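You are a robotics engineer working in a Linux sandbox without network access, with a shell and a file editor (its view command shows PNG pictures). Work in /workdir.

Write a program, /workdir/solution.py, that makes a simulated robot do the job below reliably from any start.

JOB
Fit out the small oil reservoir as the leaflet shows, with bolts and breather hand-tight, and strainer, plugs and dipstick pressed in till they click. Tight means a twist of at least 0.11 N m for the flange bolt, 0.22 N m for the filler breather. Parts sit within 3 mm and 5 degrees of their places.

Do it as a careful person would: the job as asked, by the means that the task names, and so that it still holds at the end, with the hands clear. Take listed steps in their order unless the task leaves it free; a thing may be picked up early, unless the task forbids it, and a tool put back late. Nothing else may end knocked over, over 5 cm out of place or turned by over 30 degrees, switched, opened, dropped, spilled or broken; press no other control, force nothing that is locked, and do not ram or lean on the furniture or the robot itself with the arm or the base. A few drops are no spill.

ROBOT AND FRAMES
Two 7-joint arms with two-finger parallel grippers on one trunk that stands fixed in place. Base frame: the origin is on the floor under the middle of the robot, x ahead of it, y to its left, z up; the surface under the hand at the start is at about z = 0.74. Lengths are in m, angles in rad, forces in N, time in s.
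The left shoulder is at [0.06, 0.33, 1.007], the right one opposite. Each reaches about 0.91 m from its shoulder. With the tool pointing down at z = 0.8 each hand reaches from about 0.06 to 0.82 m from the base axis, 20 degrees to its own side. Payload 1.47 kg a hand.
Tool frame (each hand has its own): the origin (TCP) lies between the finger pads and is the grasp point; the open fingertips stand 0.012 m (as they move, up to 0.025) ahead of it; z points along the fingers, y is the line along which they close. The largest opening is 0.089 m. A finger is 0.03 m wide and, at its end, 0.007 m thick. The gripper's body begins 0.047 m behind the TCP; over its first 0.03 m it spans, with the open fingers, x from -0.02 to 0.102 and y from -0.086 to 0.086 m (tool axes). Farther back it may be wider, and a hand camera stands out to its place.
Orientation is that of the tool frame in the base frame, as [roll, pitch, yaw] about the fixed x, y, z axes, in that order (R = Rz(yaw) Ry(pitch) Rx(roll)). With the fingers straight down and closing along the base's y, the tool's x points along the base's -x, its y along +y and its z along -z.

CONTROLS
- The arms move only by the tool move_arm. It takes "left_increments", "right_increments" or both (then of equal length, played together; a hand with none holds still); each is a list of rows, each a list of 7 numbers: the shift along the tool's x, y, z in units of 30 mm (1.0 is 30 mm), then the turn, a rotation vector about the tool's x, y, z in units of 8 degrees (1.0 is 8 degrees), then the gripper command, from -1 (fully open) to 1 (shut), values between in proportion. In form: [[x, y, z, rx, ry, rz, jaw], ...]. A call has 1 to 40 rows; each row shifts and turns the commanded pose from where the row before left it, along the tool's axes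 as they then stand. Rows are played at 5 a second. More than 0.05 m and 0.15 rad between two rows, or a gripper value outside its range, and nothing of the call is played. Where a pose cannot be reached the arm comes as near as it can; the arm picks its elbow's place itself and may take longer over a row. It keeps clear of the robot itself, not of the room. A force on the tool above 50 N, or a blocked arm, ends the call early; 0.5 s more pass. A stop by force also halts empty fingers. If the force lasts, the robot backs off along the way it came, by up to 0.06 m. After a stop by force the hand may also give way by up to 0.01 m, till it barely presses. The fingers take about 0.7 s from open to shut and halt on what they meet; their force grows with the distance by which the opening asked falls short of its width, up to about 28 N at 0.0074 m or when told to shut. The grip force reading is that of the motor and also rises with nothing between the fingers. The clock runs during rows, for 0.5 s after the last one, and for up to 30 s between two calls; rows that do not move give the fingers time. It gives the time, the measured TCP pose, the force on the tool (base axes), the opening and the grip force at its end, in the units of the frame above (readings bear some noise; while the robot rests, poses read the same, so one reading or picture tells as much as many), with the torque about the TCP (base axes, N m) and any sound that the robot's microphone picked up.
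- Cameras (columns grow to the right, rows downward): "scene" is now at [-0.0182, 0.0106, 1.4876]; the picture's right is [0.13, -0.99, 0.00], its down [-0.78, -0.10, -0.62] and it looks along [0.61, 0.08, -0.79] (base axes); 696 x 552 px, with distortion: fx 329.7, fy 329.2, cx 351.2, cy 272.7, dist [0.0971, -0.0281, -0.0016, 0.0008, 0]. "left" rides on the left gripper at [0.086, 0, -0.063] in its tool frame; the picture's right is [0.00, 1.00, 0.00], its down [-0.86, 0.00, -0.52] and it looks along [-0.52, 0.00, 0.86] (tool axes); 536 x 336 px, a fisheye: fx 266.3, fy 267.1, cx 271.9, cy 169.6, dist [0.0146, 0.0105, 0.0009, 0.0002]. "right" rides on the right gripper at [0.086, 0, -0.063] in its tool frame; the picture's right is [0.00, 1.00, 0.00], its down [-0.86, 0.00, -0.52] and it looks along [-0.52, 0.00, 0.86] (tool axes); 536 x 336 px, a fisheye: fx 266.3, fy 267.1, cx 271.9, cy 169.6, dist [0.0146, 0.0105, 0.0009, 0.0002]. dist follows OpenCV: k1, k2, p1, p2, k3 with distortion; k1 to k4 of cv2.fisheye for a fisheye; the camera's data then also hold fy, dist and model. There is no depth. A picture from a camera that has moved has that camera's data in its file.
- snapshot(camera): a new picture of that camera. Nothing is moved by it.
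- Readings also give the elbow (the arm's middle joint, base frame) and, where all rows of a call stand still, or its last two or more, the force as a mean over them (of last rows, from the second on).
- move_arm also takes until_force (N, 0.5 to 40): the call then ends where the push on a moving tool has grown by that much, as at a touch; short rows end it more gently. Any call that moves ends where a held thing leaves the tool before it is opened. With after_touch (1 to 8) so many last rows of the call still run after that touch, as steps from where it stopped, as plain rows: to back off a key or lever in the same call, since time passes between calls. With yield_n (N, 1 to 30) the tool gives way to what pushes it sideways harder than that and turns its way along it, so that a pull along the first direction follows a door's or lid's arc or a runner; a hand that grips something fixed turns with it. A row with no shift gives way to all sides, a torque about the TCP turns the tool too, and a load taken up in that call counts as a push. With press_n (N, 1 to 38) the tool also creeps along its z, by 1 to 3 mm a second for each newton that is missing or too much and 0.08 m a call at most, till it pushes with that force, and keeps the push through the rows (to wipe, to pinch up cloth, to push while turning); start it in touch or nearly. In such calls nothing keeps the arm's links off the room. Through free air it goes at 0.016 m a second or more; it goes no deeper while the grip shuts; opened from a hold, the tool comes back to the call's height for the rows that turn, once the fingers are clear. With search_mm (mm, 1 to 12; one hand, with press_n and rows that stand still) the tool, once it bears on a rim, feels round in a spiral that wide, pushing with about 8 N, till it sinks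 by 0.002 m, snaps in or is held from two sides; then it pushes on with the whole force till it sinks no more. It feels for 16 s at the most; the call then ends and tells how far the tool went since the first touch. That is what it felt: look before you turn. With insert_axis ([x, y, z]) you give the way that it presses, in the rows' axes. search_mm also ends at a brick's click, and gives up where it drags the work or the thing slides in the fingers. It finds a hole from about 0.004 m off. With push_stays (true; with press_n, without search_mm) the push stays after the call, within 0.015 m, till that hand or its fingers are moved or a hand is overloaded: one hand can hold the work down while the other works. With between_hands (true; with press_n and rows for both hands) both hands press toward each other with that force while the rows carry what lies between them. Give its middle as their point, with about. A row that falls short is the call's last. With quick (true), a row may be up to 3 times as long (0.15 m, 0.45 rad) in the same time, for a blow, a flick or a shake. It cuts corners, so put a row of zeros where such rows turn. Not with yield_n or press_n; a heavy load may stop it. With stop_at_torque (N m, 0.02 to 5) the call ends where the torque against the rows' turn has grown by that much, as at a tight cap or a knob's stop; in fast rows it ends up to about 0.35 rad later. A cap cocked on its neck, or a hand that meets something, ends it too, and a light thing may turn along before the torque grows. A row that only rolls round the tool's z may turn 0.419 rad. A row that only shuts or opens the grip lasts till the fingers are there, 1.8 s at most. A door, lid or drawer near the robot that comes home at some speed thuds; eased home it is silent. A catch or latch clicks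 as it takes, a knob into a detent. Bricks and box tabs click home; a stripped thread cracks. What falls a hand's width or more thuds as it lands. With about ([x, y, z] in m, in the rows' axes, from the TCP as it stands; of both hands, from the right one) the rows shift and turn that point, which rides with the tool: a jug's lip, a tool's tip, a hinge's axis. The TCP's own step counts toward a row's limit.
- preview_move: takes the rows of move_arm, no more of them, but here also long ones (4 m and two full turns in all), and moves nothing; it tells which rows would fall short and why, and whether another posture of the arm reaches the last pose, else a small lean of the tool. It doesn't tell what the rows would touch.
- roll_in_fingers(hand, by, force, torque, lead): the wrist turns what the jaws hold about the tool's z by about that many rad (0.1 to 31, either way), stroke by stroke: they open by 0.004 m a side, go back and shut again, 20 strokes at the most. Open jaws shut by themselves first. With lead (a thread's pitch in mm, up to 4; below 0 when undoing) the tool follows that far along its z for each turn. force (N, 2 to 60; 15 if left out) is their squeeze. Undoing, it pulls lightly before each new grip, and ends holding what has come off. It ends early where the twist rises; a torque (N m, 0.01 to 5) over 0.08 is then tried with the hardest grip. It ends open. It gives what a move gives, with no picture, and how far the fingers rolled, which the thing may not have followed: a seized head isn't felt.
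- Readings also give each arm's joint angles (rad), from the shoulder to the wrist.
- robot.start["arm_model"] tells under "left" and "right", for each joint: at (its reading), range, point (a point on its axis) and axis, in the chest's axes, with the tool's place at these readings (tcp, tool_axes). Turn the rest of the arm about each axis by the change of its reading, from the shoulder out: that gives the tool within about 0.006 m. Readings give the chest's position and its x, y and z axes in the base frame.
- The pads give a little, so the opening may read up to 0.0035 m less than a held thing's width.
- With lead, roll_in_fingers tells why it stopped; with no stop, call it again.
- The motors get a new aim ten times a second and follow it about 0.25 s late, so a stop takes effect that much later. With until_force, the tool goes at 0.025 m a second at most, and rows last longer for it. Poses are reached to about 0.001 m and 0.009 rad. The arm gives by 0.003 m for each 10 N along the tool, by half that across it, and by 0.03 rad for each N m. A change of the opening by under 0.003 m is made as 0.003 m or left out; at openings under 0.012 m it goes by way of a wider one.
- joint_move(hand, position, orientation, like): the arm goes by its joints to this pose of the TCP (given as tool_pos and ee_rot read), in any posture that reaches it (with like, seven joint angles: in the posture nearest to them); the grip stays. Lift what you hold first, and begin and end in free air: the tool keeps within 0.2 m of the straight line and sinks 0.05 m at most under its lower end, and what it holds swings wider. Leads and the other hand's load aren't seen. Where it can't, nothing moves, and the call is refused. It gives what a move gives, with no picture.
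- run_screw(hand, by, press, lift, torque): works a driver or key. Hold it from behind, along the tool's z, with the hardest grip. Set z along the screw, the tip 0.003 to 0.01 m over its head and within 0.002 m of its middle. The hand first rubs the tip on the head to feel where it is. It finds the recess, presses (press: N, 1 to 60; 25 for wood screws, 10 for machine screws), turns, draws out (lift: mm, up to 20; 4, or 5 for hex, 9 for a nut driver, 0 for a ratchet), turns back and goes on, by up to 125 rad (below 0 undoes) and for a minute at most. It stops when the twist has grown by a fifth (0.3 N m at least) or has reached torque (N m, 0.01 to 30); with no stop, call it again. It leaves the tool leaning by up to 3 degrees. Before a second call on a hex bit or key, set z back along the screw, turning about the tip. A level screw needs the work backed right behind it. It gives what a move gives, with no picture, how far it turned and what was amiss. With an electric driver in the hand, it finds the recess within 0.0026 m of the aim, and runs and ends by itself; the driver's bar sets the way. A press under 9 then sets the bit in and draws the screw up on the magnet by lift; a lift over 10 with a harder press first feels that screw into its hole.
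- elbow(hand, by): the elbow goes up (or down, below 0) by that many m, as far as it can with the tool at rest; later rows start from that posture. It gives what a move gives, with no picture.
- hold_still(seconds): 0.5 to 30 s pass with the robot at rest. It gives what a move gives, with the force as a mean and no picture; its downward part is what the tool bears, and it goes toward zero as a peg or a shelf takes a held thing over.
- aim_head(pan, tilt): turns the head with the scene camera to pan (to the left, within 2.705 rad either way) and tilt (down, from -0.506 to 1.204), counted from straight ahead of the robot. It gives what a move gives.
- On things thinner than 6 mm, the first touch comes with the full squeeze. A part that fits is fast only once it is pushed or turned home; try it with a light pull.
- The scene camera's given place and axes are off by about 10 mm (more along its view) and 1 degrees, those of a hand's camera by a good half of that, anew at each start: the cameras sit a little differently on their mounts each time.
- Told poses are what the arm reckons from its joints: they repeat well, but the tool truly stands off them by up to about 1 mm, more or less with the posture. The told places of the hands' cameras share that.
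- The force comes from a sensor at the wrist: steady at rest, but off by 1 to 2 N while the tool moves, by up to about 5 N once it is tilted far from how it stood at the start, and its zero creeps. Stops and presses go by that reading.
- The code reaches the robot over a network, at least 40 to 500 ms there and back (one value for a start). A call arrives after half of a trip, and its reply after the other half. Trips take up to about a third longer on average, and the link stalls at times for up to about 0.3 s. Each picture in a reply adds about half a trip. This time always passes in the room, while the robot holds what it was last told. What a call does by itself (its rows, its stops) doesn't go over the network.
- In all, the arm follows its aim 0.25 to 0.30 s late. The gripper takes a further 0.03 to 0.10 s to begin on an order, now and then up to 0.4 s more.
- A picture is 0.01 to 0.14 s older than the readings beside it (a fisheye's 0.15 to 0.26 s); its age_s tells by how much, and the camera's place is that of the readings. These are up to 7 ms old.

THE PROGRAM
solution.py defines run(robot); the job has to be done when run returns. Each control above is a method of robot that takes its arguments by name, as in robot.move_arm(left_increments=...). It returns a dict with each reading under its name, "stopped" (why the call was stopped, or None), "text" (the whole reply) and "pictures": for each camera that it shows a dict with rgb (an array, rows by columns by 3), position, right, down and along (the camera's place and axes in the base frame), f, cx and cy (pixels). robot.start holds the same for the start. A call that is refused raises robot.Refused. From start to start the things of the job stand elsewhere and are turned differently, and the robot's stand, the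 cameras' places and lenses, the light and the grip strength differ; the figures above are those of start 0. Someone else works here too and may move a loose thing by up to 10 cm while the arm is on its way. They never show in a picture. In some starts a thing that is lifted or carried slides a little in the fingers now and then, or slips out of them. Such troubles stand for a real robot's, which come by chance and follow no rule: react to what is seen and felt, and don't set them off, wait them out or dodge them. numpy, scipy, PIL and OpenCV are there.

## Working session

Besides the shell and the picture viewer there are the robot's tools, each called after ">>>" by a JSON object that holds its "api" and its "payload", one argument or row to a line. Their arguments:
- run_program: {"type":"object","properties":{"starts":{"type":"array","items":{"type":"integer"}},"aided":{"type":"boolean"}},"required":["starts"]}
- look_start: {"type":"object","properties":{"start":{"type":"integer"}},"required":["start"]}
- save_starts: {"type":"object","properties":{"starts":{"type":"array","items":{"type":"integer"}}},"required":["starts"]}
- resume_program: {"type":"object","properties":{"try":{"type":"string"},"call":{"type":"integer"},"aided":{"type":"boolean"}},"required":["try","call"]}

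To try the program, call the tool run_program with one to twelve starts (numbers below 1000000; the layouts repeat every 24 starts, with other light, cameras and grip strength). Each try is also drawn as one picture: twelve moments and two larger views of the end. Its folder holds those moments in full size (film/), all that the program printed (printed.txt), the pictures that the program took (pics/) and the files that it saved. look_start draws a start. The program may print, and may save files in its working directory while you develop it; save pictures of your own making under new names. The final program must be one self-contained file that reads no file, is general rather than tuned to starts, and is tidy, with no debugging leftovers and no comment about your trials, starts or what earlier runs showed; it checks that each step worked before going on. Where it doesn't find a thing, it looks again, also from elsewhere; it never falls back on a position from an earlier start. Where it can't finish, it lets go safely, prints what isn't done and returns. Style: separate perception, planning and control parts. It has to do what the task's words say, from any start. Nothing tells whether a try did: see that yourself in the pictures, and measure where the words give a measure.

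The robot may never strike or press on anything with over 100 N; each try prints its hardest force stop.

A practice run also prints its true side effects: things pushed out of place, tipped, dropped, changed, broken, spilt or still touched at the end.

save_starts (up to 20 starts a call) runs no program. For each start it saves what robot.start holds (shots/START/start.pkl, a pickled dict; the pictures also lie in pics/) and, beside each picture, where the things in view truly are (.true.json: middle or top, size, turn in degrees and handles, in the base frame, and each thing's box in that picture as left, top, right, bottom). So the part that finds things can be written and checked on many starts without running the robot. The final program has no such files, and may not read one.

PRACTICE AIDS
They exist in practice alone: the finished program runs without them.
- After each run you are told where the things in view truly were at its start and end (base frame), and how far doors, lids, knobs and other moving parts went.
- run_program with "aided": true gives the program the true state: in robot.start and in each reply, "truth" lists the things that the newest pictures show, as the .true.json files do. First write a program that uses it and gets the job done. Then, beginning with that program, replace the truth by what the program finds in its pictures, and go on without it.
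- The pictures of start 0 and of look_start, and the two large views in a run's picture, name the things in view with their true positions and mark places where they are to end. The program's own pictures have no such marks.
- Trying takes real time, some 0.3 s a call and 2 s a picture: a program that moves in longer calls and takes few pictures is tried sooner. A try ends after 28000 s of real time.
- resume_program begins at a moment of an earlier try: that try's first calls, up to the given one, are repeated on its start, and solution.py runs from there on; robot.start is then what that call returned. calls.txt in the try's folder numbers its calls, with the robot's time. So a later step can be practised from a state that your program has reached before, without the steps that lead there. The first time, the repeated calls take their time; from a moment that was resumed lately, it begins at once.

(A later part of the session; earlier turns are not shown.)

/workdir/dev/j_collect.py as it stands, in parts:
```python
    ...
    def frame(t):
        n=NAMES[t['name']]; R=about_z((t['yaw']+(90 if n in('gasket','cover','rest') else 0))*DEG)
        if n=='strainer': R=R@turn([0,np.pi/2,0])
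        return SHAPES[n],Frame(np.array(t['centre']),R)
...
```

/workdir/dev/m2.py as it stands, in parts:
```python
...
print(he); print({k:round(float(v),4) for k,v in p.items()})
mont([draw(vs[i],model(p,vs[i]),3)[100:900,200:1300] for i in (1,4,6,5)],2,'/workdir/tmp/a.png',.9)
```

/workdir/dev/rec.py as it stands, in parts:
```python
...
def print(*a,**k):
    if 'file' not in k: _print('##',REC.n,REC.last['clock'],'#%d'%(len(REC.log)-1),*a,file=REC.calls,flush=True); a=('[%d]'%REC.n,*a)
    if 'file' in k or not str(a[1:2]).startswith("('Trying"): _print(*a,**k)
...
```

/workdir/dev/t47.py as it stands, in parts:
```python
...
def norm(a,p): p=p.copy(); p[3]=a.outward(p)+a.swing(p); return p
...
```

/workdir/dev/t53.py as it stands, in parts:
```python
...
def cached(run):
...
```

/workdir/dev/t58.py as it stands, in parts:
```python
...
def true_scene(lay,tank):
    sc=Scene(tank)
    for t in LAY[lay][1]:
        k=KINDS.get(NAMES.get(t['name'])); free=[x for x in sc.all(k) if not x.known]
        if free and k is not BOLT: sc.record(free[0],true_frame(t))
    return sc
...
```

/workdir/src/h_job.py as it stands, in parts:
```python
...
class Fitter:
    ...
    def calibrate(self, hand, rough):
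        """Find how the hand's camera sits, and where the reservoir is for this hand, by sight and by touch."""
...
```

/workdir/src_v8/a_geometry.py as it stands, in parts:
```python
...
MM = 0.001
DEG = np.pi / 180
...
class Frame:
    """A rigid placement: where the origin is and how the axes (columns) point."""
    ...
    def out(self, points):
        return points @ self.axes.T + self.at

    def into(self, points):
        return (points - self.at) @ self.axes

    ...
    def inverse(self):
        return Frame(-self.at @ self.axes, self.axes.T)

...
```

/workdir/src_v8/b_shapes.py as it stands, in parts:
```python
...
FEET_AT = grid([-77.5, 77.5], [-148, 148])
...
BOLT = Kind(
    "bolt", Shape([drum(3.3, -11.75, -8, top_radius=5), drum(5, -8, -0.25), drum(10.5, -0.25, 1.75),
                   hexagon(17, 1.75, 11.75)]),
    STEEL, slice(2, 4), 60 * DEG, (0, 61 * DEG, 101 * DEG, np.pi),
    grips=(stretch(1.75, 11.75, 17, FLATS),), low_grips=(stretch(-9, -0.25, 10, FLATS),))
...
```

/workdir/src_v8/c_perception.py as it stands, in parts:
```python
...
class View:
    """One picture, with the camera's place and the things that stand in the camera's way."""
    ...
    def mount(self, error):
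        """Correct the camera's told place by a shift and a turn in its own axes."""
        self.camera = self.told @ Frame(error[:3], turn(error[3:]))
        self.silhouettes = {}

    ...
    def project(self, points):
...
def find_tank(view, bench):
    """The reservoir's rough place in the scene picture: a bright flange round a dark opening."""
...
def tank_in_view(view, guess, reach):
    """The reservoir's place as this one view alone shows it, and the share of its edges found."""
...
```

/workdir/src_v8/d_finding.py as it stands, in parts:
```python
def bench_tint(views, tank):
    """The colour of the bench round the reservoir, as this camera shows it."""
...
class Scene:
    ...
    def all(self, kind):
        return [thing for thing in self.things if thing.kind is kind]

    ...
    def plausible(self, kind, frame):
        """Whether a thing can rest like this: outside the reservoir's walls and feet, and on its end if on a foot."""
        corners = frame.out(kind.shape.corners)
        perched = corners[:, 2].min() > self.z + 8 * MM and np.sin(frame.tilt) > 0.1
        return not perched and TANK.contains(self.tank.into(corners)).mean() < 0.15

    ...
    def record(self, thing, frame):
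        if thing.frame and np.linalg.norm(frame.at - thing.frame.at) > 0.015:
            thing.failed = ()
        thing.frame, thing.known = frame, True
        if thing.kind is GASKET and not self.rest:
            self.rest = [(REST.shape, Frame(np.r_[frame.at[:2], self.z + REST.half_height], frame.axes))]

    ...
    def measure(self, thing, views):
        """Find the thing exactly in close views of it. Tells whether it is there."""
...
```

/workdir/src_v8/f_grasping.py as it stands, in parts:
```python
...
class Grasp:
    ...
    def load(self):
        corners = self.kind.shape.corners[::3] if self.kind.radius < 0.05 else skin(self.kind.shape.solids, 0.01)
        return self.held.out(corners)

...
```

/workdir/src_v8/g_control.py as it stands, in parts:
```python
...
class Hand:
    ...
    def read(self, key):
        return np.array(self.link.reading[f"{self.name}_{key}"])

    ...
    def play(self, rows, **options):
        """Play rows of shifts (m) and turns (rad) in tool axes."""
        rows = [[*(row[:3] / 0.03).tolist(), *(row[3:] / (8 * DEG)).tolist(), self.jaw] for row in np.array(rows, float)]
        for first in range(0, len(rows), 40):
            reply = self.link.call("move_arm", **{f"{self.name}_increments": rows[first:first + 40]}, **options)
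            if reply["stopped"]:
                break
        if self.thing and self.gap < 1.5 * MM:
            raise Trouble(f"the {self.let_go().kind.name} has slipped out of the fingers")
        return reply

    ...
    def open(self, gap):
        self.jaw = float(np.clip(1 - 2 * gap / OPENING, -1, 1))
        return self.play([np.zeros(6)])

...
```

```bash
cd /workdir && cat > dev/pv.py <<'E'
# pv.py RUN n n n ... : montage of a run's pictures
import cv2,numpy as np,sys,glob
r=glob.glob(f'/workdir/runs/{sys.argv[1]}*')[-1]+'/pics/'; ims=[]
for n in sys.argv[2:]:
    im=cv2.imread(glob.glob(r+'%03d_*.png'%int(n))[0]); cv2.putText(im,n,(5,20),0,.7,(0,255,255),2); ims.append(im)
k=3 if len(ims)>4 else 2
while len(ims)%k: ims.append(ims[0]*0)
m=np.vstack([np.hstack(ims[i:i+k]) for i in range(0,len(ims),k)])
cv2.imwrite('/workdir/tmp/a.png',m if k==3 else cv2.resize(m,None,fx=1.5,fy=1.5,interpolation=cv2.INTER_CUBIC))
E
python3 dev/pv.py 035_start330 440 443 708 731 735 853 861 881 1002 1136 1143 1252; sed -n '668,690p;796,815p;1073,1090p;1180,1200p;1584,1610p' runs/035_start330/calls.txt | sed 's/ s / /; s/move_arm/m/' | tr '\n' ';'
```

```text
668 1587.7 snapshot;669 1590.9 m;670 1592.2 m;671 1592.3 snapshot;672 1618.0 m;673 1621.7 m;674 1626.5 m;675 1626.6 snapshot;676 1627.8 m;677 1632.6 m;678 1633.6 m;679 1634.9 m;680 1635.9 m;681 1637.9 m;682 1639.8 m;683 1643.2 m;684 1645.2 joint_move;685 1646.6 m;686 1650.3 m;687 1651.5 m;688 1651.6 snapshot;689 1657.1 m;690 1657.2 snapshot;796 1873.6 m;797 1877.9 m;798 1878.0 snapshot;799 1879.4 m;800 1884.3 m;801 1885.5 m;802 1886.5 m;803 1888.6 m;804 1890.5 m;805 1895.3 m;806 1897.0 joint_move;807 1898.5 m;808 1902.0 m;809 1903.2 m;810 1903.3 snapshot;811 1908.8 m;812 1908.9 snapshot;813 1914.8 m;814 1914.9 snapshot;815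 1923.9 m;1073 2497.1 m;1074 2501.1 m;1075 2501.2 snapshot;1076 2502.3 m;1077 2504.3 m;1078 2505.6 m;1079 2511.4 m;1080 2512.3 joint_move;1081 2513.1 m;1082 2516.7 m;1083 2517.9 m;1084 2518.0 snapshot;1085 2523.1 m;1086 2523.2 snapshot;1087 2531.1 m;1088 2531.2 snapshot;1089 2541.8 m;1090 2545.0 m;1180 2769.1 m;1181 2773.4 m;1182 2773.5 snapshot;1183 2775.0 m;1184 2779.8 m;1185 2781.0 m;1186 2782.1 m;1187 2784.1 m;1188 2786.0 m;1189 2789.4 m;1190 2791.6 joint_move;1191 2793.0 m;1192 2796.6 m;1193 2797.8 m;1194 2797.9 snapshot;1195 2803.4 m;1196 2803.5 snapshot;1197 2810.1 m;1198 2810.2 snapshot;1199 2821.3 m;1200 2824.8 m;1584 3675.6 m;1585 3680.0 m;1586 3680.1 snapshot;1587 3681.6 m;1588 3686.5 m;1589 3687.7 m;1590 3688.7 m;1591 3690.8 m;1592 3692.6 m;1593 3696.1 m;1594 3698.2 joint_move;1595 3699.7 m;1596 3703.2 m;1597 3704.4 m;1598 3704.5 snapshot;1599 3710.1 m;1600 3710.1 snapshot;1601 3716.3 m;1602 3716.4 snapshot;1603 3725.5 m;1604 3729.2 m;1605 3730.2 joint_move;1606 3731.0 m;1607 3734.9 m;1608 3736.0 m;1609 3736.1 snapshot;1610 3737.0 m;
```

View /workdir/tmp/a.png

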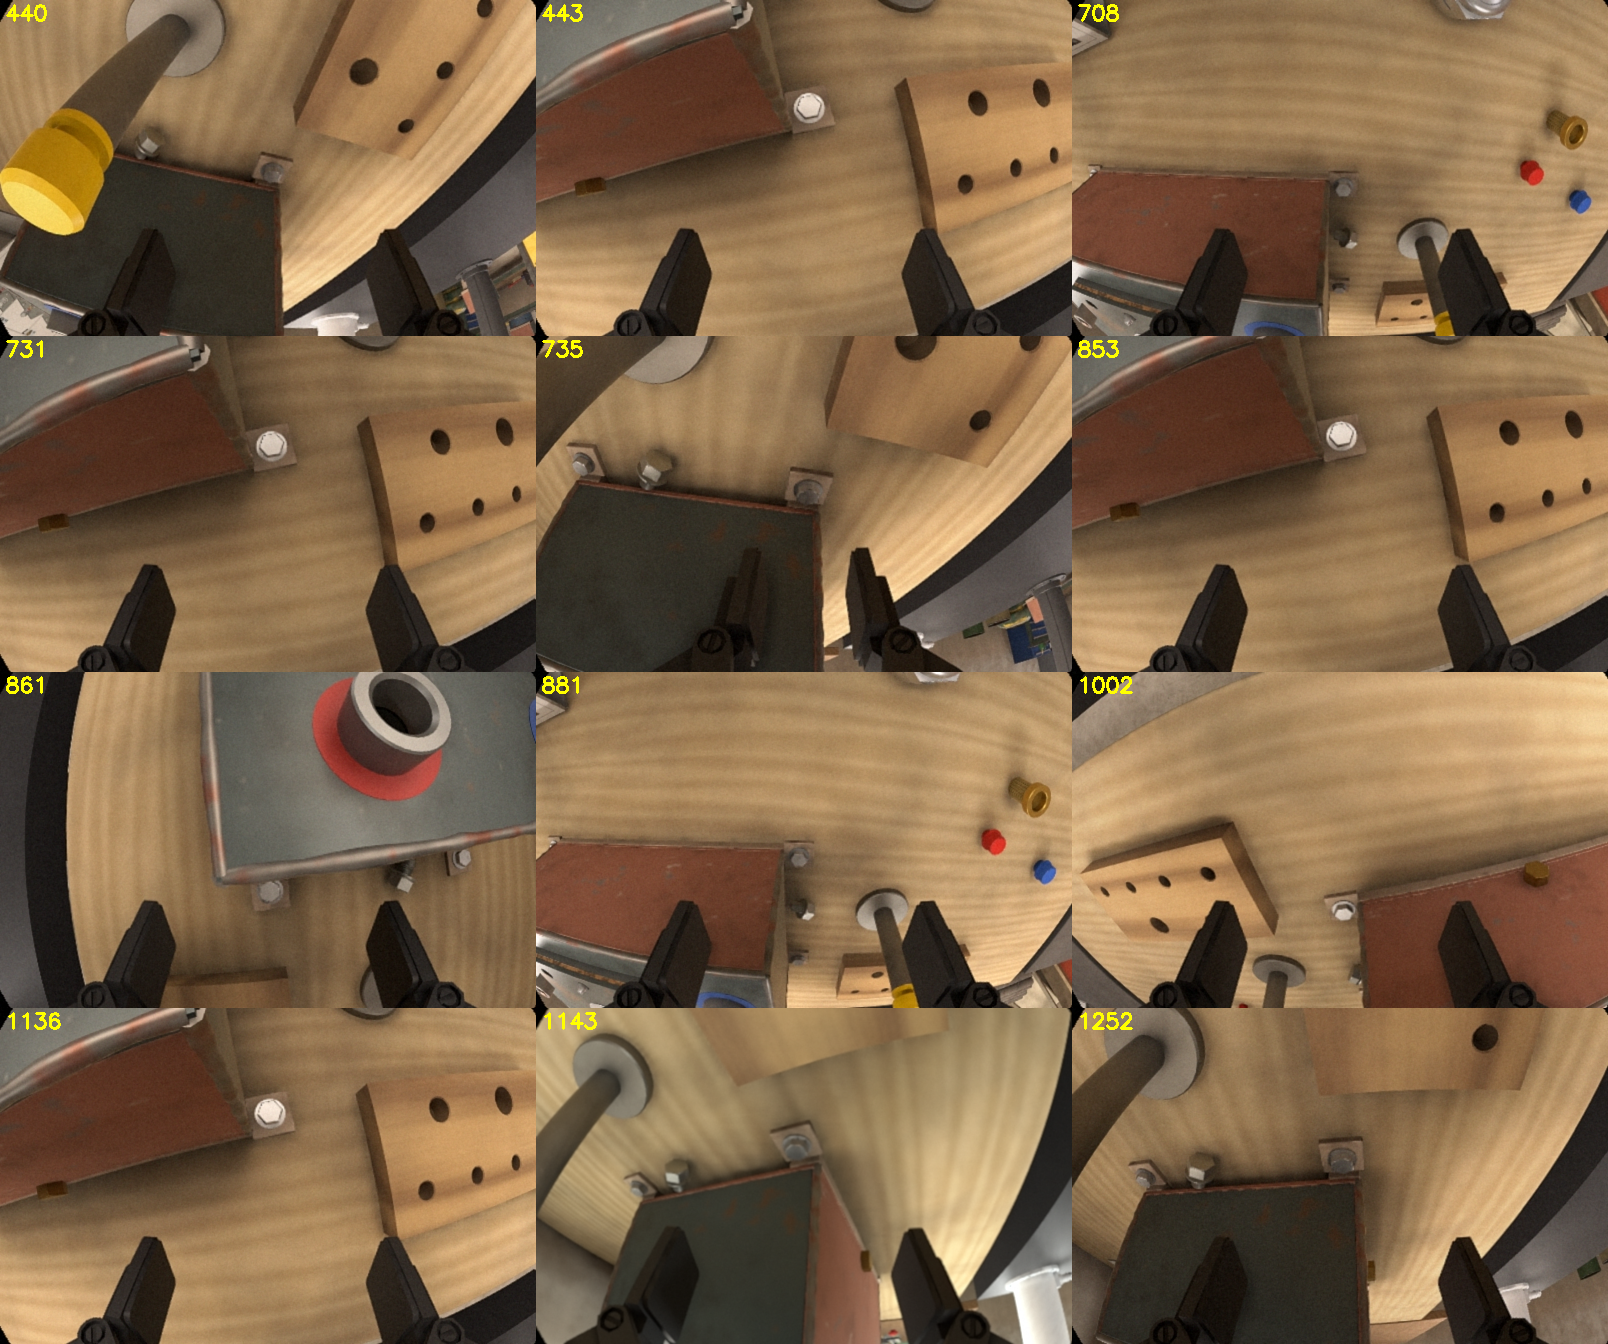

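```bash
cd /workdir && sed -n '1505,1522p' runs/035_start330/calls.txt | sed 's/ s / /; s/move_arm/m/' | tr '\n' ';'
```

```text
1505 3466.9 m;1506 3470.4 m;1507 3470.5 snapshot;1508 3472.3 m;1509 3477.1 m;1510 3478.1 m;1511 3479.2 m;1512 3480.4 m;1513 3481.7 m;1514 3482.9 m;1515 3484.0 m;1516 3486.0 m;1517 3487.9 m;1518 3491.3 m;1519 3492.2 joint_move;1520 3493.6 m;1521 3497.1 m;1522 3498.4 m;
```

>>> {"api": "resume_program", "payload": {
  "try": "035_start330",
  "call": 1513,
  "aided": true
}}

```text
start 330: the program ran to its end; ended at 3482 s after 0 calls; force stops 1, the hardest at 110 N; side effects: ot tank is still touched; picture: runs/039_start330/film.png
truly, at the start (base frame, m): cork gasket middle [0.515, 0.295, 0.755], turned -103.0 degrees; cover plate middle [0.329, 0.209, 0.753], turned -84.0 degrees; filler screen middle [0.626, -0.363, 0.758], turned 24.0 degrees; suction strainer middle [0.463, 0.412, 0.761], turned 6.0 degrees; flange bolt middle [0.67, -0.15, 0.752], turned 59.0 degrees; flange bolt middle [0.359, -0.475, 0.752], turned 128.0 degrees; flange bolt middle [0.738, -0.065, 0.752], turned -113.0 degrees; flange bolt middle [0.429, -0.162, 0.752], turned 131.0 degrees; filler breather middle [0.72, -0.238, 0.763], turned -79.0 degrees; red port plug middle [0.573, -0.344, 0.752], turned -91.0 degrees; blue port plug middle [0.533, -0.453, 0.752], turned -1.0 degrees; dipstick middle [0.478, -0.248, 0.808], turned -81.0 degrees; gasket rest middle [0.515, 0.295, 0.747], turned -103.0 degrees; dipstick stand middle [0.478, -0.248, 0.79], turned -81.0 degrees; bolt holder middle [0.35, -0.305, 0.751], turned -90.0 degrees; leaflet middle [0.77, 0.274, 0.873], turned -84.0 degrees
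truly, at the end (base frame, m): cork gasket middle [0.47, -0.01, 0.877], turned -90.0 degrees; cover plate middle [0.47, -0.01, 0.892], turned -90.0 degrees; filler screen middle [0.626, -0.363, 0.758], turned 24.0 degrees; suction strainer middle [0.47, -0.01, 0.832], turned 60.0 degrees; flange bolt middle [0.419, 0.037, 0.882], turned 97.0 degrees; flange bolt middle [0.419, -0.057, 0.882], turned -157.0 degrees; flange bolt middle [0.521, -0.057, 0.882], turned -80.0 degrees; flange bolt middle [0.489, -0.161, 0.751], turned 167.0 degrees; filler breather middle [0.72, -0.238, 0.763], turned -79.0 degrees; red port plug middle [0.573, -0.344, 0.752], turned -91.0 degrees; blue port plug middle [0.533, -0.453, 0.752], turned -1.0 degrees; dipstick middle [0.478, -0.248, 0.808], turned -81.0 degrees; gasket rest middle [0.515, 0.295, 0.747], turned -103.0 degrees; leaflet middle [0.77, 0.274, 0.873], turned -84.0 degrees; dipstick stand middle [0.478, -0.248, 0.79], turned -81.0 degrees; bolt holder middle [0.35, -0.305, 0.751], turned -90.0 degrees
[0] {'stopped': 'stopped in row 1 (left hand): the force on the tool passed its limit at 110 N (the readings are from after the stop); the commanded pose is now the measured one', 'clock': 3481.7, 'left_tool_pos': [0.3866, 0.1515, 0.7709], 'left_ee_rot': [-3.142, 0.401, 1.894], 'left_wrist_force': [-1.5, 0.8, 7.4], 'left_mean force': [-1.8, 9.79, 17.55], 'left_torque': [0.19, 0.5, 0.25], 'left_finger_gap': 0.016, 'left_finger_force': 27.8, 'left_joint angles': [-0.754, 0.164, 1.253, 2.726, 1.03, 0.143, 1.356], 'left_elbow': [0.1412, 0.3369, 1.2928], 'right_tool_pos': [0.2596, -0.5501, 1.0997], 'right_ee_rot': [3.14, -0.002, -0.841], 'right_wrist_force': [0.3, 1.6, -0.3], 'right_mean force': [-0.17, 1.57, -0.05], 'right_torque':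 [-0.31, -0.05, 0.05], 'right_finger_gap': 0.0889, 'right_finger_force': 0.0, 'right_joint angles': [-0.827, -0.606, -0.003, 2.203, -0.003, 1.543, 0.01], 'right_elbow': [-0.0238, -0.2391, 1.278], "left joints allow a turn about the tool's z of": [6.109, -1.745], 'stops so far': '1, the hardest at 110 N', 'stopped in row 1 (left hand)': 'the force on the tool passed its limit at 110 N (the readings are from after the stop); the commanded pose is now the measured one'}
[0] [('suction strainer', [0.47, -0.01, 0.832], 0), ('flange bolt', [0.489, -0.161, 0.751], 102)]
[0] cpu 0 pictures 0
```

```bash
cd /workdir; grep -l "passed its limit" runs/*/trace.txt; grep -h "passed its limit" runs/*/trace.txt | grep -v '^##' | sed 's/, /,/g' | cut -c1-260 | head; cat dev/t53.py dev/t58.py
```

```text
runs/025_start142/trace.txt
runs/039_start330/trace.txt
353 832.6 move_ r 6  [0.4441,-0.2832,0.8745] [3.105,0.377,-2.067] F [-0.5,-0.3,3.2] T [0.11,0.14,0.01] g 0.0888 q [0.0,-0.2,-0.0,2.6,0.6,0.7,1.6] {'stopped': 'stopped in row 5 (right hand): the force on the tool passed its limit '} 
390 920.5 move_ r 6  [0.4433,-0.2819,0.8747] [3.094,0.363,-2.035] F [0.1,0.9,-0.8] T [-0.03,0.04,0.02] g 0.0891 q [-0.7,-0.3,0.7,2.6,0.7,0.8,1.5] {'stopped': 'stopped in row 5 (right hand): the force on the tool passed its limit '} 
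421 994.2 move_ r 6  [0.4436,-0.283,0.8753] [3.124,0.361,-2.04] F [-0.3,-0.7,1.4] T [0.04,0.09,0.04] g 0.0888 q [-0.7,-0.3,0.6,2.6,0.7,0.8,1.5] {'stopped': 'stopped in row 5 (right hand): the force on the tool passed its limit '} 
552 1253.5 move_ r 6  [0.4441,-0.2828,0.8748] [3.108,0.367,-2.046] F [-0.7,-1.8,3.5] T [0.05,0.2,0.11] g 0.0888 q [-0.6,-0.2,0.6,2.6,0.7,0.8,1.5] {'stopped': 'stopped in row 5 (right hand): the force on the tool passed its limit '} 
589 1341.2 move_ r 6  [0.4435,-0.2827,0.8746] [3.105,0.368,-2.037] F [1.0,0.2,1.4] T [-0.03,0.18,0.03] g 0.0888 q [-0.7,-0.3,0.7,2.6,0.8,0.8,1.4] {'stopped': 'stopped in row 5 (right hand): the force on the tool passed its limit '} 
722 1625.3 move_ r 6  [0.444,-0.2824,0.8752] [3.112,0.37,-2.049] F [0.9,0.2,1.1] T [-0.01,0.13,0.04] g 0.0888 q [-0.7,-0.3,0.6,2.6,0.7,0.8,1.5] {'stopped': 'stopped in row 5 (right hand): the force on the tool passed its limit '} 
757 1713.2 move_ r 6  [0.4437,-0.2811,0.8748] [3.092,0.368,-2.049] F [-0.1,1.9,1.3] T [-0.14,0.11,0.01] g 0.0891 q [-0.5,-0.2,0.4,2.6,0.7,0.8,1.5] {'stopped': 'stopped in row 5 (right hand): the force on the tool passed its limit '} 
794 1801.6 move_ r 6  [0.4431,-0.2806,0.8748] [3.095,0.37,-2.049] F [-0.6,3.5,2.8] T [-0.2,0.22,0.0] g 0.0891 q [-0.7,-0.3,0.7,2.6,0.8,0.8,1.5] {'stopped': 'stopped in row 5 (right hand): the force on the tool passed its limit '} 
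# survey of unaided runs against the true layouts
__name__='x'; exec(open('dev/t52.py').read())
import os
LAY=pickle.load(open('tmp/layouts.pkl','rb'))
def from_log(run):
    f='tmp/sl_%s.pkl'%run.split('/')[-1]
    if not os.path.exists(f):
        L=pickle.load(open(run+'/log.pkl','rb')); k=next(i for i,d in enumerate(L) if d['cam']=='left' and L[i-1]['cam']=='right' and i); pickle.dump(L[k:k+8],open(f,'wb'))
    L=pickle.load(open(f,'rb')); V=[mkview(d,d['mount']) for d in L]
    for v in V: v.bench_tint=v.d['bench_tint']; v.n=v.d['n']
    t=L[-1]['tank']; return V,Frame(t[0],about_z(t[1]))
def cached(run):
    if os.path.exists(run+'/log.pkl'): return from_log(run)
    f='tmp/sv_%s.pkl'%run.split('/')[-1]
    V=[v for v in pics(run) if v.n]
    if not os.path.exists(f):
        W,tank=bearings(run); pickle.dump(({v.n:(v.camera.at,v.camera.axes,v.bench_tint) for v in W},tank.at,tank.axes),open(f,'wb'))
    M,at,ax=pickle.load(open(f,'rb')); V=[v for v in V if v.n in M]
    for v in V: v.camera=Frame(*M[v.n][:2]); v.bench_tint=M[v.n][2]
    return V,Frame(at,ax)
def score(sc,T):
    out=[]
    for t in sc.things:
        n=t.kind.name.replace('dipstick stand','stand')
        if not t.known: out.append('no '+n); continue
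        c=[x for x in T if NAMES.get(x['name'])==n]
        if not c: out.append('?'+n); continue
        x=min(c,key=lambda x:np.linalg.norm(x['centre']-t.frame.at)); e=(t.frame.at-x['centre'])*1e3
        if np.linalg.norm(e)>8: out.append('%s %s'%(n,np.round(e).astype(int).tolist()))
    return out
if sys.argv[0].endswith('t53.py'):
  for run in sys.argv[1:]:
    t0=time.time(); V,tank=cached(run); sc=Scene(tank); sc.find(V[:8]); T=LAY[int(run.split('start')[1])%24][1]
    print(run[-3:],'%.0fs'%(time.time()-t0),score(sc,T),flush=True)
# false bolts on the feet
exec(open('dev/t53.py').read())
exec(open('dev/t47.py').read().split("st=pickle")[0].split("cv2.setNumThreads(1)")[1])
def true_scene(lay,tank):
    sc=Scene(tank)
    for t in LAY[lay][1]:
        k=KINDS.get(NAMES.get(t['name'])); free=[x for x in sc.all(k) if not x.known]
        if free and k is not BOLT: sc.record(free[0],true_frame(t))
    return sc
R=sorted(glob.glob('runs/02[5-9]_*')+glob.glob('runs/03*'))[::-1][int(sys.argv[1])::2]
for run in R:
    try: V,tank=cached(run)
    except Exception as e: continue
    lay=int(run.split('start')[1])%24; sc=true_scene(lay,tank); chart=BenchMap(V[:8],sc.outline); chart.spot=lambda *a:[]
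    B=np.array([t['centre'] for t in LAY[lay][1] if t['name']=='flange bolt'])
    print(run[-3:],*['%d:%d/%d/%.2f'%(np.linalg.norm(B-f.frame.at,axis=1).min()*1e3,f.frame.tilt/DEG,(f.frame.at[2]-sc.z)*1e3,f.score) for f in sc.candidates(BOLT,chart) if f.score>.38],end=' | ',flush=True)
```

```bash
cd /workdir && cat src/c_perception.py
```

```text
# ======================================================================================
# Perception
# ======================================================================================

CHANCE_EDGE = 0.25      # an outline with less support than this speaks against a placement
ROUGH_RADIUS = 22       # in pixels, to which a thing's picture is shrunk to find out how it rests
CLIPPED = 248           # the level from which a colour channel may be overexposed


class View:
    """One picture, with the camera's place and the things that stand in the camera's way."""
    BINS = 8

    def __init__(self, picture, tool=None, gap=OPENING, mount=np.zeros(6), bench_tint=(0, 0)):
        self.rgb, self.lens, self.tool, self.bench_tint = picture["rgb"], picture, tool, bench_tint
        axes = np.c_[picture["right"], picture["down"], picture["along"]]
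        self.told = Frame(np.array(picture["position"], float), Rotation.from_matrix(axes).as_matrix())
        self.fingers = [] if tool is None else [(fingers(round(gap / MM)), tool)]
        self.size = np.array(self.rgb.shape[1::-1])
        self.image = cv2.GaussianBlur(np.log(self.rgb.astype(np.float32) + 24), (0, 0), 0.6)
        self.likenesses = {}
        self.tank = None        # where this view alone shows the reservoir
        self.mount(mount)

    def mount(self, error):
        """Correct the camera's told place by a shift and a turn in its own axes."""
        self.camera = self.told @ Frame(error[:3], turn(error[3:]))
        self.silhouettes = {}

    def shrunk(self, scale):
        """The same view with fewer pixels: fine texture is gone, and edges are met from further off."""
        lens = self.lens
        view = View({**lens, "rgb": cv2.resize(self.rgb, None, fx=scale, fy=scale, interpolation=cv2.INTER_AREA),
                     **{key: lens[key] * scale for key in ("f", "fy")},
                     **{key: (lens[key] + 0.5) * scale - 0.5 for key in ("cx", "cy")}})
        view.camera, view.fingers = self.camera, self.fingers
        return view

    def pixel_at(self, point):
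        """The size of a pixel at this point."""
        return np.linalg.norm(self.camera.at - point) / self.lens["f"]

    def project(self, points):
        x, y, z = np.moveaxis(self.camera.into(points), -1, 0)
        k = self.lens["dist"]
        if len(k) == 4:
            off_axis = np.hypot(x, y) + 1e-12
            angle = np.arctan2(off_axis, z)
            scale = angle * np.polyval([*k[::-1], 1], angle ** 2) / off_axis
            u, v = x * scale, y * scale
        else:
            x, y = np.clip([x, y] / np.maximum(z, 1e-3), -1.6, 1.6)
            r2 = x * x + y * y
            scale = 1 + r2 * (k[0] + r2 * (k[1] + r2 * k[4]))
            u = x * scale + 2 * k[2] * x * y + k[3] * (r2 + 2 * x * x)
            v = y * scale + 2 * k[3] * x * y + k[2] * (r2 + 2 * y * y)
        return np.stack([self.lens["f"] * u + self.lens["cx"], self.lens["fy"] * v + self.lens["cy"]], -1)

    def in_picture(self, pixels):
        centred = np.abs(pixels - (self.size - 1) / 2)
        return (centred < self.size / 2 - 4).all(-1) & (centred.sum(-1) < 0.448 * self.size.sum())

    def silhouette(self, shape, frame):
        """The pixels that this thing covers."""
        if (shape, frame) not in self.silhouettes:
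            mask = np.zeros(self.size[::-1], np.uint8)
            for faces in (frame.out(faces) for solid in shape.solids for faces in solid.faces()):
                ahead = (self.camera.into(faces)[..., 2] > 0).any(1)
                for face in np.round(self.project(faces[ahead]).clip(-4000, 4000)).astype(np.int32):
                    cv2.fillPoly(mask, [face], 1)
            self.silhouettes[shape, frame] = mask
        return self.silhouettes[shape, frame]

    def shows(self, points, screens=()):
        """The points' pixels, and which are in plain view; `screens` are (shape, frame) pairs."""
        pixels = self.project(points)
        shown = self.in_picture(pixels)
        u, v = np.where(shown[:, None], pixels + 0.5, 0).astype(int).T
        for shape, frame in [*self.fingers, *screens]:
            behind = shown & (self.silhouette(shape, frame)[v, u] > 0)
            if behind.any():
                shown[behind] = ~shape.hides(frame.into(points[behind]), frame.into(self.camera.at))
        return pixels, shown

    def sample(self, image, pixels):
        pixels = pixels.astype(np.float32)
        return cv2.remap(image, pixels[..., 0], pixels[..., 1], cv2.INTER_LINEAR, borderMode=cv2.BORDER_REPLICATE)

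    @cached_property
    def tints(self):
        """Each pixel's colour regardless of brightness: red against blue, and both against green.

        Where glare on the wood overexposes green or red, they are made up from the other channels.
        """
        red, green, blue = np.moveaxis(cv2.GaussianBlur(np.log(self.rgb.astype(np.float32) + 8), (0, 0), 0.7), 2, 0)
        red_lead, green_lead = np.float32([[0.5, 0.5], [0.5, -0.5]]) @ np.float32(self.bench_tint)
        top = np.log(CLIPPED + 8)
        green = np.where((green > top) & (blue < top - 0.1), np.maximum(green, blue + green_lead), green)
        red = np.where(red > top, np.maximum(red, green + red_lead + 0.65 * (green - blue - green_lead)), red)
        return np.dstack([red - blue, red + blue - 2 * green])

    def likeness(self, tint):
        """How much each pixel differs from the bench in the way of this tint, from 0 to 1."""
        if tint not in self.likenesses:
            axes = np.array([tint, [-tint[1], tint[0]]]) / np.dot(tint, tint)
            along, across = np.moveaxis((self.tints - self.bench_tint) @ axes.T, 2, 0)
            self.likenesses[tint] = np.float32((along / 0.8).clip(0, 1) * (3 - along).clip(0, 1)
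                                               * np.exp(-(across / (0.12 + 0.25 * along.clip(0))) ** 2))
        return self.likenesses[tint]

    @cached_property
    def edges(self):
        """For each of BINS directions, how clear an edge across it is at each pixel (0 to 1)."""
        gx, gy = (cv2.Sobel(self.image, -1, *order, scale=1 / 8) for order in ((1, 0), (0, 1)))
        slopes = [np.sqrt(((np.cos(a) * gx + np.sin(a) * gy) ** 2).mean(2), dtype=np.float32)
                  for a in np.arange(self.BINS) * np.pi / self.BINS]
        clear = [np.maximum(slope - 0.9 * slopes[i - self.BINS // 2] - 0.008, 0) for i, slope in enumerate(slopes)]
        return np.array([cv2.GaussianBlur(c / (c + 0.025), (0, 0), 0.7) for c in clear])


@dataclass
class Trace:
    """A shape's outline as it should show in one view."""
    points: np.ndarray      # base frame
    pixels: np.ndarray
    normals: np.ndarray     # in the picture, across the edge
    lengths: np.ndarray     # pixels of edge that each point stands for
    slopes: np.ndarray      # pixels for each metre of shift, (n, 2, 3)


def trace(view, shape, frame, screens=()):
    points, directions, lengths = shape.outline(frame.into(view.camera.at))
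    points, directions = frame.out(points), directions @ frame.axes.T
    pixels, shown = view.shows(points, screens)
    points, directions, lengths, pixels = points[shown], directions[shown], lengths[shown], pixels[shown]
    slopes = (view.project(points[:, None] + 1e-5 * np.eye(3)) - pixels[:, None]).transpose(0, 2, 1) / 1e-5
    along = (slopes @ directions[..., None])[..., 0]
    return Trace(points, pixels, unit(along[:, ::-1] * [1, -1]), lengths * np.linalg.norm(along, axis=1), slopes)


def edge_support(view, outline, shifts=np.zeros((1, 3))):
    """For each shift of the shape, the pixels of its outline that lie on a clear edge."""
    moved = outline.pixels[..., None] + outline.slopes @ shifts.T
    u, v = (np.clip(moved[:, i] + 0.5, 0, view.size[i] - 1).astype(np.int32) for i in (0, 1))
    bins = np.round(bearing(outline.normals) * view.BINS / np.pi).astype(int) % view.BINS
    return outline.lengths @ view.edges[bins[:, None], v, u]


def share_seen(views, shape, frame, screens=()):
    """How much of the shape's outline the pictures bear out, from 0 to 1."""
    outlines = [trace(view, shape, frame, screens) for view in views]
    return (sum(edge_support(view, outline)[0] for view, outline in zip(views, outlines))
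            / max(sum(outline.lengths.sum() for outline in outlines), 20))


def search(views, shape, frames, shifts, screens=()):
    """The best score and placement among these frames, each tried at all these small shifts."""
    scores = np.zeros((len(frames), len(shifts)))
    for i, frame in enumerate(frames):
        for view in views:
            outline = trace(view, shape, frame, screens)
            scores[i] += edge_support(view, outline, shifts) - CHANCE_EDGE * outline.lengths.sum()
    i, j = np.unravel_index(scores.argmax(), scores.shape)
    return scores[i, j], frames[i].moved(shifts[j])


def edge_offsets(view, outline, reach):
    """How far the picture's edge lies from each outline point, and how much to trust that."""
    steps = np.arange(-reach - 1, reach + 1.01, 0.5)
    across = outline.pixels[:, None] + steps[:, None] * outline.normals[:, None]
    along = (outline.normals[:, ::-1] * [1, -1])[:, None]
    profile = sum(view.sample(view.image, across + k * along) for k in (-1, 0, 1)) / 3
    slope = np.sqrt(((profile[:, 2:] - profile[:, :-2]) ** 2).mean(2))
    before, here, after, steps = slope[:, :-2], slope[:, 1:-1], slope[:, 2:], steps[2:-2]
    merit = np.where((here >= before) & (here >= after), here / (here + 0.05), 0)
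    pick = (merit / (1 + 0.5 * (steps / reach) ** 2)).argmax(1)
    before, here, after, merit = (a[np.arange(len(pick)), pick] for a in (before, here, after, merit))
    offsets = steps[pick] + 0.25 * (before - after) / np.minimum(before - 2 * here + after, -1e-6)
    return offsets, np.where(here > 0.015, merit, 0) * np.minimum(outline.lengths, 3)


def fit(views, shape, frame, freedoms, screens=(), reaches=(3, 2.5, 2, 1.5, 1.5)):
    """Move the shape onto the pictures' edges.

    Each row of `freedoms` is a shift and a turn (base axes) that it is about as likely to be off by.
    """
    total = np.zeros(len(freedoms))
    for reach in reaches:
        rows, offsets, weights = [], [], []
        for view in views:
            outline = trace(view, shape, frame, screens)
            if len(outline.points) > 5:
                pull = (outline.normals[:, None] @ outline.slopes)[:, 0]
                rows.append(np.c_[pull, np.cross(outline.points - frame.at, pull)] @ freedoms.T)
                found = edge_offsets(view, outline, reach)
                offsets.append(found[0])
                weights.append(found[1])
        if not rows:
            break
        rows, offsets, weights = np.vstack(rows), np.concatenate(offsets), np.concatenate(weights)
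        step = np.zeros(len(freedoms))
        for _ in range(4):
            trust = 0.3 * weights / (1 + ((offsets - rows @ step) / (0.4 * reach)) ** 2)
            step = np.linalg.solve((rows.T * trust) @ rows + np.eye(len(step)), rows.T @ (trust * offsets) - total)
        total += step
        frame = frame.moved(*np.split(step @ freedoms, 2))
    return frame


def find_tank(view, bench):
    """The reservoir's rough place in the scene picture: a bright flange round a dark opening."""
    step = 2 * MM
    x, y = np.meshgrid(span(-0.08, 0.08, step), span(-0.13, 0.13, step), indexing="ij")
    pattern = np.where((np.abs(x) < 0.066) & (np.abs(y) < 0.062), 1.0, 0.3) * (np.hypot(x, y) > 0.042)
    xs, ys = span(0.2, 0.95, step), span(-0.5, 0.5, step)
    plane = grid(xs, ys, [bench + BENCH_BELOW_FLANGE]).reshape(len(xs), len(ys), 3)
    blue = view.sample(view.rgb[..., 2].astype(np.float32), view.project(plane))
    match = cv2.matchTemplate(blue, pattern.astype(np.float32), cv2.TM_CCOEFF_NORMED)
    i, j = np.unravel_index(np.argmax(match), match.shape)
    return Frame(plane[i + len(x) // 2, j + x.shape[1] // 2]), match[i, j]


def tank_in_view(view, guess, reach):
    """The reservoir's place as this one view alone shows it, and the share of its edges found."""
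    tiles, ray = grid(*[span(-reach, reach, 0.02)] * 2, [0]), unit(guess.at - view.camera.at)
    frames = [guess.moved(tile, UP * yaw * DEG) for tile in tiles for yaw in span(-6, 6, 2)]
    shifts = grid(*[span(-0.011, 0.011, 2 * MM)] * 2, span(-0.016, 0.016, 4 * MM)) @ np.array([[1, 0, 0], [0, 1, 0], ray])
    frame = search([view], TANK, frames, shifts)[1]
    frame = fit([view], TANK, frame, np.diag([0.01] * 3 + [0.002, 0.002, 0.02]), reaches=(6, 5, 4))
    frame = fit([view], TANK, frame, np.diag([0.01] * 3 + [0.02] * 3))
    return frame, share_seen([view], TANK, frame)


def calibrate(views, guess, height_doubt):
    """The camera's mounting error and the reservoir's place that best explain these views of it."""
    points = TANK.samples[0][::8]
    seen = [view.project(view.tank.out(points)) for view in views]
    doubts = np.array([0.005] * 3 + [0.012] * 3 + [0.05, 0.05, height_doubt, 0.2])
    views = [copy(view) for view in views]

    def misfit(x):
        tank = Frame(guess.at + x[6:9], about_z(x[9]))
        for view in views:
            view.mount(x[:6])
        errors = [(view.project(tank.out(points)) - pixels).ravel() for view, pixels in zip(views, seen)]
        return np.r_[np.concatenate(errors) * 0.4, x / doubts]

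    best = least_squares(misfit, np.zeros(10), x_scale=1e-3).x
    return best[:6], Frame(guess.at + best[6:9], about_z(best[9]))
```

```bash
cd /workdir && cat > dev/t61.py <<'E'
# pairs of close views that aim at a tank's foot, and what measure makes of them
exec(open('dev/t58.py').read().split("R=sorted")[0])
def aim(v,z): 
    a=v.camera.axes[:,2]; return v.camera.at+a*(z-v.camera.at[2])/a[2]
OUT=[]
for run in sys.argv[1:]:
    V,tank=cached(run); lay=int(run.split('start')[1])%24
    feet=tank.out(np.array([(*at,-112) for at in FEET_AT])*MM)
    for a,b in zip(V[8:],V[9:]):
        if a.h!=b.h or b.n-a.n>4: continue
        for k,f in enumerate(feet):
            ok=all(np.linalg.norm(v.camera.at-f)<.29 and abs(v.project(f)[0]-271)<22 and abs(v.project(f)[1]-169)<90 for v in (a,b))
            if ok:
                sc=true_scene(lay,tank); t=sc.all(BOLT)[0]; sc.record(t,Frame(f))
                S=[]
                def note(*x,**k): S.append(x)
                sc.measure(t,[a,b]); print(run[-3:],a.n,b.n,k,np.round(tank.into(t.frame.at)-tank.into(f),4)*1e3,round(t.frame.tilt/DEG),'%.2f %.2f'%S[0][2:],t.known,sc.plausible(BOLT,t.frame),flush=True)
                OUT.append((run,a.n,b.n,k))
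pickle.dump(OUT,open('tmp/feet_pairs_%s.pkl'%sys.argv[1][-3:],'wb'))
E
(OMP_NUM_THREADS=1 python3 dev/t61.py runs/035_start330 > tmp/o1.txt 2>&1 &) ; OMP_NUM_THREADS=1 python3 dev/t61.py runs/035_start324 runs/035_start325 runs/035_start335 runs/031_start318 runs/029_start311 2>&1 | tail -30; cat tmp/o1.txt; ls -d runs/*311
```

```text
Shell command timed out.
Tool interaction exceeded 880.0 seconds.
```

```bash

```

```text
(no output)
```

```bash
cd /workdir; pkill -f t61.py; cat tmp/o1.txt; free -m; ls -d runs/*311
```

```text
               total        used        free      shared  buff/cache   available
Mem:            3984         267        3811          13          60        3717
Swap:              0           0           0
runs/029_start311
runs/030_start311
```

```bash
cd /workdir && cat > dev/lazy.py <<'E'
# lazy access to the pictures of unaided runs
exec(open('/workdir/dev/t58.py').read().split("R=sorted")[0])
import resource; resource.setrlimit(resource.RLIMIT_AS,(3<<30,3<<30))
def files(run): return {int(f.split('/')[-1].split('_')[0]):f for f in sorted(glob.glob(run+'/pics/*.png'),key=lambda f:int(f.split('/')[-1].split('_')[0])) if not f.split('/')[-1].startswith('000')}
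def one(f,light=False):
    d=json.load(open(f[:-3]+'json')); d['rgb']=np.zeros((2,2,3),np.uint8) if light else cv2.imread(f)[...,::-1].copy(); n,h=f.split('/')[-1][:-4].split('_')
    told=Frame(np.array(d['position']),Rotation.from_matrix(np.c_[d['right'],d['down'],d['along']]).as_matrix())
    v=View(d,None if h=='scene' else told@CAMF.inverse()); v.n=int(n); v.h=h; return v
def calib(run):
    c='/workdir/tmp/cal_%s.pkl'%run.split('/')[-1]
    if not os.path.exists(c):
        V=[one(f) for f in list(files(run).values())[:22]]; rough=find_tank(V[0],.74)[0]; out={}
        for h in('left','right'):
            W=[v for v in V if v.h==h]; tank=rough; good=[]
            for k,v in enumerate(W):
                v.tank,s=tank_in_view(v,tank,.01 if good else .04)
                if s>.55:
                    good.append(v); m,tank=calibrate(good,rough,1*MM)
                    for w in W[k+1:]: w.mount(m)
                if len(good)==4: break
            for w in W: w.mount(m)
            out[h]=(m,bench_tint(good,tank),tank.at,tank.axes)
        pickle.dump(out,open(c,'wb'))
    return pickle.load(open(c,'rb'))
def get(run,*ns):
    F=files(run); C=calib(run); V=[one(F[n]) for n in ns]
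    for v in V: v.mount(C[v.h][0]); v.bench_tint=C[v.h][1]
    return V,Frame(*C[V[-1].h][2:])
E
cat > dev/t61.py <<'E'
# pairs of close views that aim at a tank's foot, and what measure makes of them
exec(open('dev/lazy.py').read())
OUT=[]
for run in sys.argv[1:]:
    V=[one(f,True) for f in files(run).values()]; tank=Frame(*calib(run)['right'][2:]); lay=int(run.split('start')[1])%24
    feet=tank.out(np.array([(*at,-112) for at in FEET_AT])*MM)
    for a,b in zip(V[17:],V[18:]):
        if a.h!=b.h or b.n-a.n>4: continue
        for k,f in enumerate(feet):
            if all(np.linalg.norm(v.camera.at-f)<.29 and abs(v.project(f)[0]-271)<22 and abs(v.project(f)[1]-169)<90 for v in (a,b)):
                W,tank=get(run,a.n,b.n); sc=true_scene(lay,tank); t=sc.all(BOLT)[0]; sc.record(t,Frame(f)); S=[]
                def note(*x,**k): S.append(x)
                sc.measure(t,W); print(run[-3:],a.n,b.n,k,np.round(tank.into(t.frame.at)-tank.into(f),4)*1e3,round(t.frame.tilt/DEG),'%.2f %.2f'%S[0][2:],t.known,sc.plausible(BOLT,t.frame),flush=True)
                OUT.append((run,a.n,b.n,k))
pickle.dump(OUT,open('tmp/feet_pairs_%s.pkl'%sys.argv[1][-3:],'wb'))
E
export OMP_NUM_THREADS=1; (timeout 500 python3 dev/t61.py runs/035_start330 > tmp/o1.txt 2>&1 &) ; timeout 500 python3 dev/t61.py runs/035_start324 runs/035_start325 runs/035_start335 runs/031_start318 runs/030_start311 2>&1 | tail -30; cat tmp/o1.txt
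```

```text
335 467 470 2 [ 6.4 -3.5 -0.5] 0 0.83 0.50 True True
318 456 459 3 [-2.6  1.8 -6.5] 161 0.85 0.36 True True
318 459 463 3 [  1.9  -3.1 -14.8] 64 0.50 0.39 True False
311 586 589 2 [ 5.3 -4.1  0.4] 0 0.89 0.57 True True
311 589 593 2 [ 5.  -4.1  0.3] 0 0.83 0.49 True True
311 593 597 2 [ 5.1 -2.2 -0.9] 0 0.54 0.52 True True
330 207 209 0 [ -1.8   1.6 -11.9] 0 0.57 0.40 True False
330 440 443 0 [ -0.1   1.  -15. ] 38 0.49 0.38 True False
330 727 731 0 [ -4.    1.4 -12.2] 18 0.49 0.36 True False
330 731 735 0 [ -0.1   0.5 -14.4] 41 0.48 0.35 False False
330 853 857 0 [ -1.1  -1.  -12.4] 19 0.53 0.38 True False
330 857 861 0 [  2.3  -2.3 -12.6] 0 0.57 0.34 True False
330 998 1002 0 [-4.1  1.1 -7.9] 134 0.48 0.40 True True
330 1133 1136 0 [ -0.3  -0.  -10.9] 21 0.55 0.37 True False
330 1245 1248 0 [ -0.6  -0.9 -12.9] 18 0.61 0.38 True False
```

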